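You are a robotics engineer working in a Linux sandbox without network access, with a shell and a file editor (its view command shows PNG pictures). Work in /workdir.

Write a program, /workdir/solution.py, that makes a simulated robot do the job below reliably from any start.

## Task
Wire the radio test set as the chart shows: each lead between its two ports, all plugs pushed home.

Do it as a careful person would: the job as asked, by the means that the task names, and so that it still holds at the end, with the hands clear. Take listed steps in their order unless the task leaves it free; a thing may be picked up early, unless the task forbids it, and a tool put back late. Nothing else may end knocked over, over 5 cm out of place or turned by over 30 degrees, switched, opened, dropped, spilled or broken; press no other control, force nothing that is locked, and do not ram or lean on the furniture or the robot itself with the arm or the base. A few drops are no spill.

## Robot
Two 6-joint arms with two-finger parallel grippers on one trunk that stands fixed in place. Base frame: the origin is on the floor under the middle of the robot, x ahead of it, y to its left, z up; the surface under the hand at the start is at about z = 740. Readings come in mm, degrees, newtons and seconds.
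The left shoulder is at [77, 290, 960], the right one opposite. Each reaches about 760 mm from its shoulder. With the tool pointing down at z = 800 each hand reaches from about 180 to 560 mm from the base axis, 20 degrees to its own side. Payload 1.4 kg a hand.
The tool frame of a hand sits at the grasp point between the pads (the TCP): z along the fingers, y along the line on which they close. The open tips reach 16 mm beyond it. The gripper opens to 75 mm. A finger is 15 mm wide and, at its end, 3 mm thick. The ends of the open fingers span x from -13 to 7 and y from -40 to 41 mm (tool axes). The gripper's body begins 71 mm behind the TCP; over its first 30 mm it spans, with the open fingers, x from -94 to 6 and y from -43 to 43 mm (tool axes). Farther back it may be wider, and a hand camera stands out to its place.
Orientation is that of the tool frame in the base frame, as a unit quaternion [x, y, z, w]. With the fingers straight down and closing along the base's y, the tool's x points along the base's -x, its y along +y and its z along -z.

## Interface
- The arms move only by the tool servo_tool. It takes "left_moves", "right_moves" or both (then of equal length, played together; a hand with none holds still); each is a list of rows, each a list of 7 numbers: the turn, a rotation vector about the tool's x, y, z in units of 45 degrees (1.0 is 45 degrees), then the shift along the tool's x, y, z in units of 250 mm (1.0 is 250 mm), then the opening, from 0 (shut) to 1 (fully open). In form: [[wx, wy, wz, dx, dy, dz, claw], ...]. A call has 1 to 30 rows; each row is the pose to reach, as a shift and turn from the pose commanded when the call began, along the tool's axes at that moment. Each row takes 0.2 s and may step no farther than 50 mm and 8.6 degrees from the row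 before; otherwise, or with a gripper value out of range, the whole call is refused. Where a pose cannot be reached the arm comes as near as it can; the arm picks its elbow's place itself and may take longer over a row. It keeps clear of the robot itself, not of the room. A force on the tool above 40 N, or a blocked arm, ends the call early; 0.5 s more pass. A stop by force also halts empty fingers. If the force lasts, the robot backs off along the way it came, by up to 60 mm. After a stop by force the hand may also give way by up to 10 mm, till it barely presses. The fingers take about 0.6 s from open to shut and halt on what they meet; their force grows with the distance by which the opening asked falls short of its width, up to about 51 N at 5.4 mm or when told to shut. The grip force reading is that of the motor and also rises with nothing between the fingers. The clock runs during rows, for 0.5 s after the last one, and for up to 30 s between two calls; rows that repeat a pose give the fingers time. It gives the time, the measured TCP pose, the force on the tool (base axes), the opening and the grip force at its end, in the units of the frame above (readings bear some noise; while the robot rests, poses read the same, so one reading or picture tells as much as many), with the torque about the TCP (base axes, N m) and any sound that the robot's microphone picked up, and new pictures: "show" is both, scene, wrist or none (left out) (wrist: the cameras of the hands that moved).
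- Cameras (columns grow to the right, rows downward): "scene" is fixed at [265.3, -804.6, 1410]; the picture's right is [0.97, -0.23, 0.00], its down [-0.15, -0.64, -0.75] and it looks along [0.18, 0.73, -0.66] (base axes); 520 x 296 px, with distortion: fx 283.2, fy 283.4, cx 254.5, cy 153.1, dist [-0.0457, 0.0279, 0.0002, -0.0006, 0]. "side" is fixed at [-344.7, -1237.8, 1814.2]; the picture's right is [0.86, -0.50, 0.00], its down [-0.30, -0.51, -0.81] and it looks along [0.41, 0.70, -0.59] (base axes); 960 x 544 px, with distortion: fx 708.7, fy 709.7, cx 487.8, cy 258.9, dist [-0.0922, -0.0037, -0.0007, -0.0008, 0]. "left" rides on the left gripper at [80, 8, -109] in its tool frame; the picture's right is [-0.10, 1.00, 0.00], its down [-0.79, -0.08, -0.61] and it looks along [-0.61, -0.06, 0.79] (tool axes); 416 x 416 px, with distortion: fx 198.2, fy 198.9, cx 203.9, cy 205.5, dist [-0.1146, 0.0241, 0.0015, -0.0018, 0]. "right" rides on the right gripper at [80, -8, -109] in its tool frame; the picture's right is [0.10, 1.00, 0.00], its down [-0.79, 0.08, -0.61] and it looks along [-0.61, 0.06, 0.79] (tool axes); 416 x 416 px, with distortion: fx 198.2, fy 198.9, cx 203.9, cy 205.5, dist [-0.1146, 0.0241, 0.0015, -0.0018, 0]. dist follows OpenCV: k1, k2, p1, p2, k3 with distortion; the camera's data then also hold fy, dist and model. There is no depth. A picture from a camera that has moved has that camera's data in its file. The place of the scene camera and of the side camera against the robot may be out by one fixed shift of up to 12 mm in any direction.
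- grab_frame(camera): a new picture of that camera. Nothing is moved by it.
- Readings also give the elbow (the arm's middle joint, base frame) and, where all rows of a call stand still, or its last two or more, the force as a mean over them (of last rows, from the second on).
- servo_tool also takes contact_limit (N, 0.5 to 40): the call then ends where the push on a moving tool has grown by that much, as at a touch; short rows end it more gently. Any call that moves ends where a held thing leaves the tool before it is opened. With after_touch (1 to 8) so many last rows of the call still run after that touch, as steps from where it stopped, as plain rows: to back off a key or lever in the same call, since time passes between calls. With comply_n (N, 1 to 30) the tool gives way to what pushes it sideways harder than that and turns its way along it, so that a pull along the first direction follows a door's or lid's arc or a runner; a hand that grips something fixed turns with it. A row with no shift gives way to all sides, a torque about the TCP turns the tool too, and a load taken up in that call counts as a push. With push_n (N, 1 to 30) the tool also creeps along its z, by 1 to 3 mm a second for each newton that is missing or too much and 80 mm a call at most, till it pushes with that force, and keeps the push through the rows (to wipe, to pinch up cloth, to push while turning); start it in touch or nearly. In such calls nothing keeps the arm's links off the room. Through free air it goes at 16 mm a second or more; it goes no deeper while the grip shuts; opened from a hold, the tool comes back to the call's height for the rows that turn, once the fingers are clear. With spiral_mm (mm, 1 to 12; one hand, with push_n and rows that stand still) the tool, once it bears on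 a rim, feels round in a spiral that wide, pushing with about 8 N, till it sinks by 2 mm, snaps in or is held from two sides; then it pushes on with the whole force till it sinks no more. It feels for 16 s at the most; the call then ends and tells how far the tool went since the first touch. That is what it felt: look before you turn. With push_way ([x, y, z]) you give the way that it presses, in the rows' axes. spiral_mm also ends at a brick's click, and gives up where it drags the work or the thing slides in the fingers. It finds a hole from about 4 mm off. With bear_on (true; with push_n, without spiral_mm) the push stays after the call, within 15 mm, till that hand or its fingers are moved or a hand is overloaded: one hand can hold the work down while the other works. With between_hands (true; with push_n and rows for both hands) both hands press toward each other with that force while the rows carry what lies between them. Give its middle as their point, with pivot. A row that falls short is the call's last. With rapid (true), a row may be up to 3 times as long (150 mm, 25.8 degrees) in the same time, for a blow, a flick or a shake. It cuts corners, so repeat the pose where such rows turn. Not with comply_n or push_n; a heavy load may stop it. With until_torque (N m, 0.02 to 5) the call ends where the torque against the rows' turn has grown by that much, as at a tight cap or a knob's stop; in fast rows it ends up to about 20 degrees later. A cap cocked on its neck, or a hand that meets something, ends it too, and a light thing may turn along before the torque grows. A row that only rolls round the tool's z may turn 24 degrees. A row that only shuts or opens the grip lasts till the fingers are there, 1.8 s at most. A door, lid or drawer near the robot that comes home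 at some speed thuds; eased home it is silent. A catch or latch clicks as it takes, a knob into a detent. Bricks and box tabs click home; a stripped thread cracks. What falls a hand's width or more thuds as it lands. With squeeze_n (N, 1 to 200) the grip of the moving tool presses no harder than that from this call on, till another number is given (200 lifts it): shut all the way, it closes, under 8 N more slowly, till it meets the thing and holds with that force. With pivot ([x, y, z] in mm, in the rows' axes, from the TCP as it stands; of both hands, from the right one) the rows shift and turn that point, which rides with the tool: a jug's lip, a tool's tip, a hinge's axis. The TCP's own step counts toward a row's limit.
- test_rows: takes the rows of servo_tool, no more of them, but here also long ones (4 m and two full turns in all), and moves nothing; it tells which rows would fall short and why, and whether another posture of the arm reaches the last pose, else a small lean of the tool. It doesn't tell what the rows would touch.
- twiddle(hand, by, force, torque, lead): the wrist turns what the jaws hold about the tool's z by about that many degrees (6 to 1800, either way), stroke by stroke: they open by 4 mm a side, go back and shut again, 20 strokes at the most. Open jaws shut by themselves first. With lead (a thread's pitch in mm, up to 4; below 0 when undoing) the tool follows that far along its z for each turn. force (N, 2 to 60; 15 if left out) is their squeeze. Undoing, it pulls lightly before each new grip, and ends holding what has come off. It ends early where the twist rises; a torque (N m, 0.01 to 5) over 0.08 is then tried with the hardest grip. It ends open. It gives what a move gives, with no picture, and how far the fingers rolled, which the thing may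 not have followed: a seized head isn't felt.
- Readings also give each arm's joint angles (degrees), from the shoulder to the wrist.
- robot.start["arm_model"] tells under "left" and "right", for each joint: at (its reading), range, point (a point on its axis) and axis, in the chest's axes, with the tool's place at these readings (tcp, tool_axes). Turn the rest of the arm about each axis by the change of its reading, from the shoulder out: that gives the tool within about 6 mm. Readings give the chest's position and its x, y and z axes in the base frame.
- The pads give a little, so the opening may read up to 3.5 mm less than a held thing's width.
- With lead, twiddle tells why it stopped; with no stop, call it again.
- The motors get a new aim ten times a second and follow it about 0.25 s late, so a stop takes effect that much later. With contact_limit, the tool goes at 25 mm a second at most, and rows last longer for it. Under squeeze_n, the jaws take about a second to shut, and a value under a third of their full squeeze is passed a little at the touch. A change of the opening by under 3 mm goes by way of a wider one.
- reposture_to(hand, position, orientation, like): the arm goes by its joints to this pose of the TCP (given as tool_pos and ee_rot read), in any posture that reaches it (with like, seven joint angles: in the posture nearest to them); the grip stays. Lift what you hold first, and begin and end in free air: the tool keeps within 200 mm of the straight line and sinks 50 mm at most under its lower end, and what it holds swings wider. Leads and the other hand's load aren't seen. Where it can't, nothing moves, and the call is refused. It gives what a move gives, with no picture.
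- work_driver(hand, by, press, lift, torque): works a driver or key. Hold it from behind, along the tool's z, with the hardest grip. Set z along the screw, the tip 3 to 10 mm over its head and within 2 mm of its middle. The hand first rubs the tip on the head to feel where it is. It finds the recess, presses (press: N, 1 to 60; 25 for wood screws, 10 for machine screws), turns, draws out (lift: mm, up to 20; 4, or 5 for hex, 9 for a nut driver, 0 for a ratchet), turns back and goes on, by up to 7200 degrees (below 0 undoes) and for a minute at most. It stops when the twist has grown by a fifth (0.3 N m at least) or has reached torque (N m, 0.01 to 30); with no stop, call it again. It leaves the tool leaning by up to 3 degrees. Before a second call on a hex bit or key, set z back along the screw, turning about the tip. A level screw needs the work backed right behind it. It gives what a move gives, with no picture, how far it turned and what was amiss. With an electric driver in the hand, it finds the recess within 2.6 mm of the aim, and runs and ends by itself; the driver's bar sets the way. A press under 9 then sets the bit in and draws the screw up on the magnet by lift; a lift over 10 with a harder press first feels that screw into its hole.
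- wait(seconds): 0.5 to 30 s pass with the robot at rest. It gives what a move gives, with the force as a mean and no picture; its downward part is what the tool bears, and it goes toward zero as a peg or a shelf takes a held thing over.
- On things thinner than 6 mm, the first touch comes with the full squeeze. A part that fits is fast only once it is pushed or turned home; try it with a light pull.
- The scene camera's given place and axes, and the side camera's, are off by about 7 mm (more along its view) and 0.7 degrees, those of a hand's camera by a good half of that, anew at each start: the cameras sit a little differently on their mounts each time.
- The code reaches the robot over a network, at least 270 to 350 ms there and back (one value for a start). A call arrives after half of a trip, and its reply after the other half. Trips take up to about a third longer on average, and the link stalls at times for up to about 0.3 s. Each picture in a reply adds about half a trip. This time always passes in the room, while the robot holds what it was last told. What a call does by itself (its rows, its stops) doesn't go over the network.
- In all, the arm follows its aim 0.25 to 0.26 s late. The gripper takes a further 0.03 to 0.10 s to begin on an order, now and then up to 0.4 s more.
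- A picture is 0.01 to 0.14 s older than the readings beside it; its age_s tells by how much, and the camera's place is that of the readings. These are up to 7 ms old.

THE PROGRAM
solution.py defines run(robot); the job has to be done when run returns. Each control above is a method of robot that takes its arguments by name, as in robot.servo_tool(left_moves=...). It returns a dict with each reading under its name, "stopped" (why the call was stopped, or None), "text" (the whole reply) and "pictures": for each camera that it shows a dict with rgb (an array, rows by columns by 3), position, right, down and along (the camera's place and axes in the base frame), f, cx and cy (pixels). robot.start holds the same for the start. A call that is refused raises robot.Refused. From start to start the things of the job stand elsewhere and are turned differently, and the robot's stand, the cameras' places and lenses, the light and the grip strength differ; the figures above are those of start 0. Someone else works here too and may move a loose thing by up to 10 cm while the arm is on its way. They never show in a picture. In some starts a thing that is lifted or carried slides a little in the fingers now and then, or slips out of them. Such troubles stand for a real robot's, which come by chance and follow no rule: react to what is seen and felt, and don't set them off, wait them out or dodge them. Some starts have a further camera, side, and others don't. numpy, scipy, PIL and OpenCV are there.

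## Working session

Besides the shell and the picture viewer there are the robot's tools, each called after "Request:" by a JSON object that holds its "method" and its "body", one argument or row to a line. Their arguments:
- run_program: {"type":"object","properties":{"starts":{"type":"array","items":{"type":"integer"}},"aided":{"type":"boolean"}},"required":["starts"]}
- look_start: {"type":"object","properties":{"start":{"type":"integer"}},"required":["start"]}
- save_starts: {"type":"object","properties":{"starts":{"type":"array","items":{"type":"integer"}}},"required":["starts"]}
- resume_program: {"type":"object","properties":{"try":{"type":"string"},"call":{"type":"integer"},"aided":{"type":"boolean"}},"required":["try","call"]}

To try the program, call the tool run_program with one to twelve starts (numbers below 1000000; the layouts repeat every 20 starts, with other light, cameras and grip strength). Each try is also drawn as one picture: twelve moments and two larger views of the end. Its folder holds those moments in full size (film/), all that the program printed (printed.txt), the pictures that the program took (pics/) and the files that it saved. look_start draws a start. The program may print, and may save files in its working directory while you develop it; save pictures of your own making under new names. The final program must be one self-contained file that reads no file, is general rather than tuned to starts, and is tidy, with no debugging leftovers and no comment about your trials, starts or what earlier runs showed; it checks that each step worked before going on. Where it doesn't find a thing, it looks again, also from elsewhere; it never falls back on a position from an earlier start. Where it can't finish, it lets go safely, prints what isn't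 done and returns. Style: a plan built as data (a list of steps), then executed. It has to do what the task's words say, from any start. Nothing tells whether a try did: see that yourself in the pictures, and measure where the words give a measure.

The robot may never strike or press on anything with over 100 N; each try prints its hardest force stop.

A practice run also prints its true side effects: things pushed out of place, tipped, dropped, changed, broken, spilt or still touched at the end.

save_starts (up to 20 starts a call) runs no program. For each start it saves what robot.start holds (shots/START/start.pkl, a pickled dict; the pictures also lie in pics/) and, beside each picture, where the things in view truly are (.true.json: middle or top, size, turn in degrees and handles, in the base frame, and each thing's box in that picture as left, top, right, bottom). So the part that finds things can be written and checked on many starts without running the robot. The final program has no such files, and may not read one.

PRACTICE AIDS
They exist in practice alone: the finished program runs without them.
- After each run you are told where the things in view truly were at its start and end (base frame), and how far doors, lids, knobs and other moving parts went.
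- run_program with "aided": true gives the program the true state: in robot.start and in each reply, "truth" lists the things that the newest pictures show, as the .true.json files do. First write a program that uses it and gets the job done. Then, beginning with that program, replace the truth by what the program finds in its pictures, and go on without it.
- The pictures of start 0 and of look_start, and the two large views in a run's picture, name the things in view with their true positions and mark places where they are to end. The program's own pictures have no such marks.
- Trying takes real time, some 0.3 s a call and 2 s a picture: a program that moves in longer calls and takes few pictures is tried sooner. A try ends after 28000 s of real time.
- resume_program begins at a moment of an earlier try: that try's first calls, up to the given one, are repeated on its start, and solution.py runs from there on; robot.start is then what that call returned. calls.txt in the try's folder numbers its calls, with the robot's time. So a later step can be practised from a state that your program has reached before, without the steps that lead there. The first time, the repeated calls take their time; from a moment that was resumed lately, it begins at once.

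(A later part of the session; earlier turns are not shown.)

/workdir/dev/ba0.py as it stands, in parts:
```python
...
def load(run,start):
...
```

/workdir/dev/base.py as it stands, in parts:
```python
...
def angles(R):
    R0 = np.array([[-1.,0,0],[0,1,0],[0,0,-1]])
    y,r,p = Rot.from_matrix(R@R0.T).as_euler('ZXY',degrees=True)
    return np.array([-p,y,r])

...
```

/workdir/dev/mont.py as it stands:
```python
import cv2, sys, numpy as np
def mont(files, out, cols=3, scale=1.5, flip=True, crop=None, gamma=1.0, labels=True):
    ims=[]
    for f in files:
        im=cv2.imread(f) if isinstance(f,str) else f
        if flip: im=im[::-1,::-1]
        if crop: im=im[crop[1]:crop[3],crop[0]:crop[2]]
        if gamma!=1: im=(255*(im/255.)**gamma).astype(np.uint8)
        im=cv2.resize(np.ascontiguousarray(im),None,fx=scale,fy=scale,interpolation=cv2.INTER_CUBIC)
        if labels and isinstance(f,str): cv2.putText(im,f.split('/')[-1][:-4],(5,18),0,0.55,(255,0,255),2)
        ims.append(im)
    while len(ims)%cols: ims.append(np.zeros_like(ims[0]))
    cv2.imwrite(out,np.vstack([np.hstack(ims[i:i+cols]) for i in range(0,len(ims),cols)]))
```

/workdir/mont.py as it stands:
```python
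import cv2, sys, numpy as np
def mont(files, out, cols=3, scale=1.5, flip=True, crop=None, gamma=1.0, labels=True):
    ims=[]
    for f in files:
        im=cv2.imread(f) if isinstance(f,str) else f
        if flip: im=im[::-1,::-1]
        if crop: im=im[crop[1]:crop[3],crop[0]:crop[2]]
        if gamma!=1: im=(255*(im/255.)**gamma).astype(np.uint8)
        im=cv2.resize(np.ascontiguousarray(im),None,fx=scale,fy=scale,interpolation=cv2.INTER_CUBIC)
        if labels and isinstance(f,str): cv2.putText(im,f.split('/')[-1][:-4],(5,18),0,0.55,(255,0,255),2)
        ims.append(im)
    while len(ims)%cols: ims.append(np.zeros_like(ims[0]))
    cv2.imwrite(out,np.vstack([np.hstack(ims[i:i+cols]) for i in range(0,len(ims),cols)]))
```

View /workdir/start0/pics/000_side.png

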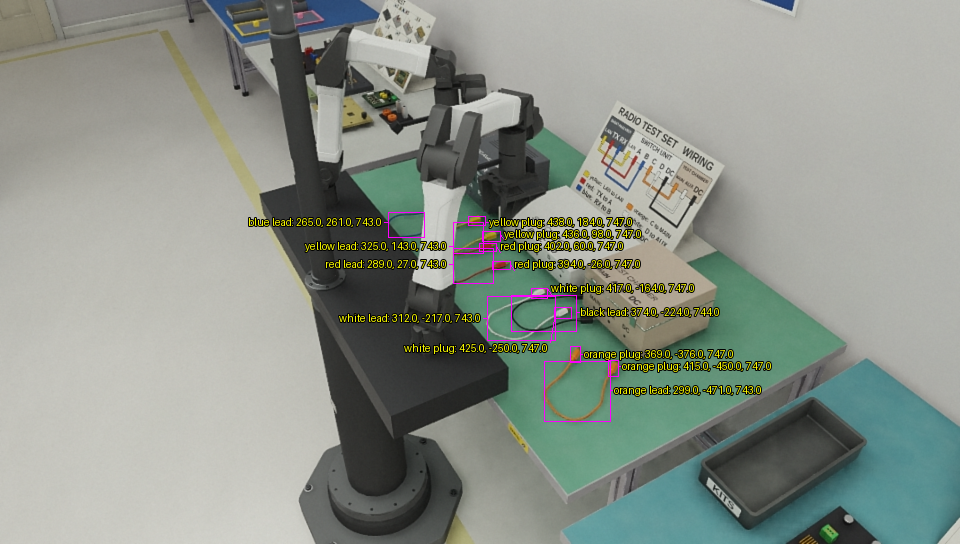

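```bash
cd /workdir; cat dev/ba2.py; cat dev/e2.py; cat runs/003_start0/calls.txt | head -10; python -c "
import json;print(json.dumps(json.load(open('shots/0/pics/000_side.true.json')))[:1500])
import pickle;d=pickle.load(open('shots/0/start.pkl','rb'));print(d.keys());print(d['arm_model']);print({k:v for k,v in d['pictures']['left'].items() if k!='rgb'})"; ls shots/0/pics; ls runs
```

```text
import sys; sys.path.insert(0,'dev')
from plug0 import *
import ba1
_fp=ba1.face_pts
def solve2(V,poses,pix=.2,free=(.5,.15),drop=(),verbose=True,extra=None):
    for v in V:
        v.B,sig,nm=basis(v)
        if extra:
            B,s,n_=extra(v); v.B=np.c_[v.B,B]; sig=np.r_[sig,s]; nm=nm+n_
    sig=np.array([1e-9 if k[:2] in drop else s for k,s in zip(nm,sig)])
    n=len(sig); fs=np.r_[[free[0]]*3,[np.radians(free[1])]*3]
    # geometry: per unit pitch, port v, label v
    N=2*n+18
    def unpack(x): return dict(left=x[:n]*sig,right=x[n:2*n]*sig),{k:np.array(poses[k])+x[2*n+3*i:2*n+3*i+3]*[1,1,.01] for i,k in enumerate(NAMES)},dict(zip(NAMES,x[2*n+9:].reshape(3,3)))
    def res(v,x,e):
        cal,P,g=unpack(x); R,t=apply(v,v.B@cal[v.side]+e*fs)
        X=np.array([o[4] if o[0]=='plug' else face_pts(P[o[0]],o[4][0]*(1+g[o[0]][0]/UNITS[o[0]]['pitch']),o[4][1]+g[o[0]][2-o[1]%2]) for o in v.obs])
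        w=np.array([[.5 if o[0]=='plug' else pix] for o in v.obs])
        return ((v.proj(X,R,t)-np.array([o[2] for o in v.obs]))/w).ravel()
    x=np.zeros(N); E=np.zeros((len(V),6)); pr=np.r_[np.ones(2*n),[1e-4]*9,[1e-2]*9]
    for it in range(5):
        H=np.diag(pr); b=-pr*x; keep=[]; cost=0
        for i,v in enumerate(V):
            if not v.obs: keep.append(None); continue
            r=res(v,x,E[i]); J=np.zeros((len(r),N+6))
            for k in list(range(n) if v.side=='left' else range(n,2*n))+list(range(2*n,N)):
                y=x.copy(); y[k]+=1e-3; J[:,k]=(res(v,y,E[i])-r)*1e3
            for k in range(6):
                y=E[i].copy(); y[k]+=1e-3; J[:,N+k]=(res(v,x,y)-r)*1e3
            w=1/np.sqrt(1+(np.repeat(np.linalg.norm(r.reshape(-1,2),axis=1),2)/(3 if it else 1e3))**2); J*=w[:,None]; r=r*w; cost+=r@r+E[i]@E[i]
            A=J.T@J; g=-J.T@r; D=np.linalg.inv(A[N:,N:]+np.eye(6)); ge=g[N:]-E[i]
            H+=A[:N,:N]-A[:N,N:]@D@A[N:,:N]; b+=g[:N]-A[:N,N:]@D@ge; keep.append((D,ge,A[N:,:N]))
        dx=np.linalg.solve(H,b); x+=dx
        for i,k in enumerate(keep):
            if k: E[i]+=k[0]@(k[1]-k[2]@dx)
    cal,P,g=unpack(x); allr=[];pr_=[]
    for i,v in enumerate(V):
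        v.d6=v.B@cal[v.side]+E[i]*fs; v.R,v.t=apply(v,v.d6); v.E=E[i]*fs
        if v.obs:
            for o,r in zip(v.obs,res(v,x,E[i]).reshape(-1,2)): (pr_ if o[0]=='plug' else allr).append(r*(.5 if o[0]=='plug' else pix))
    print('cost',round(cost),'prior',round(x[:2*n]@x[:2*n]),'n',len(allr),'rms',np.sqrt(np.mean(np.square(allr),0)),'plugs',len(pr_),np.median(np.abs(pr_),0),'E rms',np.sqrt(np.mean(E**2,0))*np.r_[[free[0]]*3,[free[1]]*3])
    sd=np.sqrt(np.diag(np.linalg.inv(H)))[:2*n]*np.r_[sig,sig]
    if verbose:
        print({k:(p*[1,1,57.3]).round(1).tolist() for k,p in P.items()}); print(g)
        for s,o in (('left',0),('right',n)):
            print(' '.join(f"{k}:{cal[s][i]*(1 if k[1]=='t' else 57.3):.2f}({sd[i+o]*(1 if k[1]=='t' else 57.3):.1f})" for i,k in enumerate(nm) if sig[i]>1e-8))
    return cal,P,g
if __name__=='__main__':
  for run,st in (('003_start0',0),('003_start2',2)):
    V,P,g=process(run,st); T=truth(st); remeasure(V,P,4)
    for rad in (24,6,4):
        for v in V:
            v.obs=[o for o in v.obs if o[0]!='plug']; v.plugs=[]
            for col,c,a in T:
                r=locate(v,col,c,a,rad)
                if r: v.obs.append(('plug',0,r[0],1,c)); v.plugs.append((col,c,a,r))
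        cal,P,g=solve2(V,P,verbose=rad==4)
    pickle.dump((V,P,g),open(f'v/{run}_ba.pkl','wb'))
    for v in V[::4]:
        R,t=v.R,v.t; tcp=R@v.R0.T@(v.tp-v.t0)+t
        print(v.side,v.q,len(v.obs),'tcp',tcp-v.tp,'rot',np.degrees(v.d6[3:]),'E',v.E*np.r_[1,1,1,[57.3]*3])
def run(robot):
    L,Rr = Arm(robot,'left'),Arm(robot,'right')
    rng=np.random.default_rng(1)
    for A,B,sg in ((L,Rr,1),(Rr,L,-1)):
        B.go([300,-sg*420,980],tool_rot(0),tag='park')
        for i,y in enumerate([350,300,250,200,150,100,50,0,-50,-100,-50,0,50,100,150,200,250,300,350,400,300,150]):
            pitch=rng.choice([-10,5,20,35,45,45])
            z=rng.uniform(795,860) if pitch>30 else rng.uniform(850,930)
            x=rng.uniform(360,405) if pitch>30 else rng.uniform(300,380)
            yaw=rng.uniform(-25,25)-sg*(20 if y>320 else 0)
            A.go([x,sg*y-40,z],tool_rot(pitch,yaw,rng.uniform(-6,6)),claw=0.0 if i%4 else 1.0,show='wrist',hold=3,tag='cal')
        A.go([330,sg*200,920],tool_rot(0),claw=1,tag='up')
    # side views of the fingers
    L.go([330,80,900],tool_rot(0),claw=0.2,hold=3)
    Rr.go([340,-120,900],tool_rot(20,45),claw=1)
    Rr.go([345,-50,900],tool_rot(50,88),claw=1,hold=3,show='wrist',tag='finger')
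    L.go([330,60,880],tool_rot(45),claw=0.2,hold=3)
    Rr.snap('finger')
    L.go([360,60,880],tool_rot(45),claw=0.2,hold=3)
    Rr.snap('finger')
    dump()
1 2.4 s servo_tool
2 4.8 s servo_tool
3 7.3 s servo_tool
4 10.3 s servo_tool
5 12.4 s servo_tool
6 15.7 s servo_tool
7 18.8 s servo_tool
8 21.6 s servo_tool
9 24.4 s servo_tool
10 27.1 s servo_tool
{"time_s": 0.0, "things": [{"name": "yellow lead", "centre": [325.0, 143.0, 743.0], "corners": [[408.0, 98.0, 747.0], [409.0, 184.0, 747.0], [291.0, 192.0, 742.0], [271.0, 111.0, 742.0]], "top_z": 747.0, "box": [453, 222, 483, 253]}, {"name": "yellow plug", "centre": [438.0, 184.0, 747.0], "size": [16.0, 14.0, 41.0], "yaw": -91.0, "tilt": 90, "foot_top_z": [740.0, 754.0], "box": [468, 216, 485, 225]}, {"name": "yellow plug", "centre": [436.0, 98.0, 747.0], "size": [16.0, 14.0, 41.0], "yaw": -91.0, "tilt": 90, "foot_top_z": [740.0, 754.0], "box": [482, 231, 500, 241]}, {"name": "red lead", "centre": [289.0, 27.0, 743.0], "corners": [[368.0, -24.0, 747.0], [376.0, 62.0, 747.0], [248.0, 70.0, 742.0], [231.0, 0.0, 742.0]], "top_z": 747.0, "box": [453, 248, 493, 283]}, {"name": "red plug", "centre": [402.0, 60.0, 747.0], "size": [16.0, 14.0, 38.0], "yaw": -96.0, "tilt": 90, "foot_top_z": [740.0, 754.0], "box": [479, 243, 496, 251]}, {"name": "red plug", "centre": [394.0, -26.0, 747.0], "size": [16.0, 14.0, 38.0], "yaw": -96.0, "tilt": 90, "foot_top_z": [740.0, 754.0], "box": [492, 261, 510, 269]}, {"name": "blue lead", "centre": [265.0, 261.0, 743.0], "corners": [[338.0, 202.0, 747.0], [355.0, 287.0, 747.0], [236.0, 312.0, 742.0], [208.0, 235.0, 742.0]], "top_z": 747.0, "box": [388, 212, 424, 237]}, {"name": "blue plug", "centre": [381.0, 282.0, 747.0], "size": [16.0, 14.0, 38.0], "yaw": -101.0, "tilt": 90, "foot_top_z": [740.0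, 754.0]}, {"name": "blue plug", "centre": [364.0, 197
dict_keys(['stopped', 'text', 'clock', 'left_tool_pos', 'left_ee_rot', 'left_wrist_force', 'left_ft_torque', 'left_grip_width', 'left_grip_force', 'left_joint angles', 'left_elbow', 'right_tool_pos', 'right_ee_rot', 'right_wrist_force', 'right_ft_torque', 'right_grip_width', 'right_grip_force', 'right_joint angles', 'right_elbow', 'chest position', 'chest axes', 'pictures', 'arm_model'])
{'left': {'at': [29.34, 12.39, 0.0, 90.63, 77.06, 89.39, 28.61], 'range': [[-148.0, 173.0], [-88.0, 118.0], [0.0, 0.0], [2.0, 175.0], [-88.0, 88.0], [2.0, 178.0], [-118.0, 118.0]], 'point': [[60.0, 300.0, -40.9], [77.4, 290.2, 0.0], [77.4, 290.2, 0.0], [126.8, 262.4, 257.9], [346.7, 138.9, 261.1], [381.0, 119.6, 187.0], [346.4, 138.6, 151.8]], 'axis': [[0.0, 0.0, -1.0], [0.4899, 0.8718, 0.0], [0.0, 0.0, 0.0], [0.4899, 0.8718, 0.0], [0.4899, 0.8718, 0.0], [0.8718, -0.4899, -0.0015], [0.0066, 0.0086, 0.9999]], 'slides': [False, False, False, False, False, False, False], 'tcp': [301.5, 138.1, 21.1], 'tool_axes': [[-0.9999, 0.0127, 0.0064], [0.0126, 0.9999, -0.0087], [-0.0066, -0.0086, -0.9999]]}, 'right': {'at': [31.33, 15.87, 0.0, 86.16, 77.83, 89.46, 30.69], 'range': [[-148.0, 173.0], [-88.0, 118.0], [0.0, 0.0], [2.0, 175.0], [-88.0, 88.0], [2.0, 178.0], [-118.0, 118.0]], 'point': [[60.0, -300.0, -40.9], [77.1, -289.6, 0.0], [77.1, -289.6, 0.0], [138.7, -252.0, 253.9], [354.1, -120.9, 261.6], [388.0, -100.3, 187.7], [354.2, -120.5, 152.3]], 'axis': [[0.0, 0.0, 1.0], [-0.52, 0.8542, 0.0], [0.0, 0.0, 0.0], [-0.52, 0.8542, 0.0], [-0.52, 0.8542, 0.0], [-0.8542, -0.52, -0.0025], [-0.0027, 0.0093, -1.0]], 'slides': [False, False, False, False, False, False, False], 'tcp': [309.8, -119.8, 21.4], 'tool_axes': [[-0.9999, -0.0111, 0.0026], [-0.0111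, 0.9999, 0.0093], [-0.0027, 0.0093, -1.0]]}}
{'position': array([ 223. ,  147.6, 1090.7]), 'right': array([ 0.1105,  0.9938, -0.0093]), 'down': array([ 0.7901, -0.082 ,  0.6075]), 'along': array([ 0.603 , -0.0745, -0.7943]), 'f': 198.2, 'cx': 203.9, 'cy': 205.5, 'fy': 198.9, 'dist': array([-0.1146,  0.0241,  0.0015, -0.0018,  0.    ]), 'model': 'radial', 'age_s': 0.034}
000_left.json
000_left.png
000_left.true.json
000_right.json
000_right.png
000_right.true.json
000_scene.json
000_scene.png
000_scene.true.json
000_side.json
000_side.png
000_side.true.json
002_start0
003_start0
003_start2
004_start0
```

```bash
cd /workdir; python -c "
import pickle,sys,numpy as np
sys.path.insert(0,'dev')
from base import angles
from scipy.spatial.transform import Rotation as Rot
from mont import mont
L=[e for e in pickle.load(open('runs/003_start0/log.pkl','rb')) if e['tag']=='cal']
T=[]
for k,e in enumerate(L):
    a=angles(e['cR'])
    if a[0]>30 and len(T)<6 and k%2==0: T.append(e['r']['pictures'][e['side']]['rgb'][:,:,::-1]); print(k,e['side'],e['cp'].round(),a.round())
mont(T,'v/a.png',cols=3,scale=1.3)
"
```

```text
4 left [394. 110. 812.] [ 45. -11.  -0.]
6 left [404.  10. 805.] [45.  1. -5.]
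10 left [394. -90. 828.] [ 35. -18.   4.]
24 right [ 372. -290.  811.] [ 45. -21.  -3.]
30 right [401.  10. 834.] [45.  9.  0.]
32 right [373.  10. 846.] [45. 13.  0.]
```

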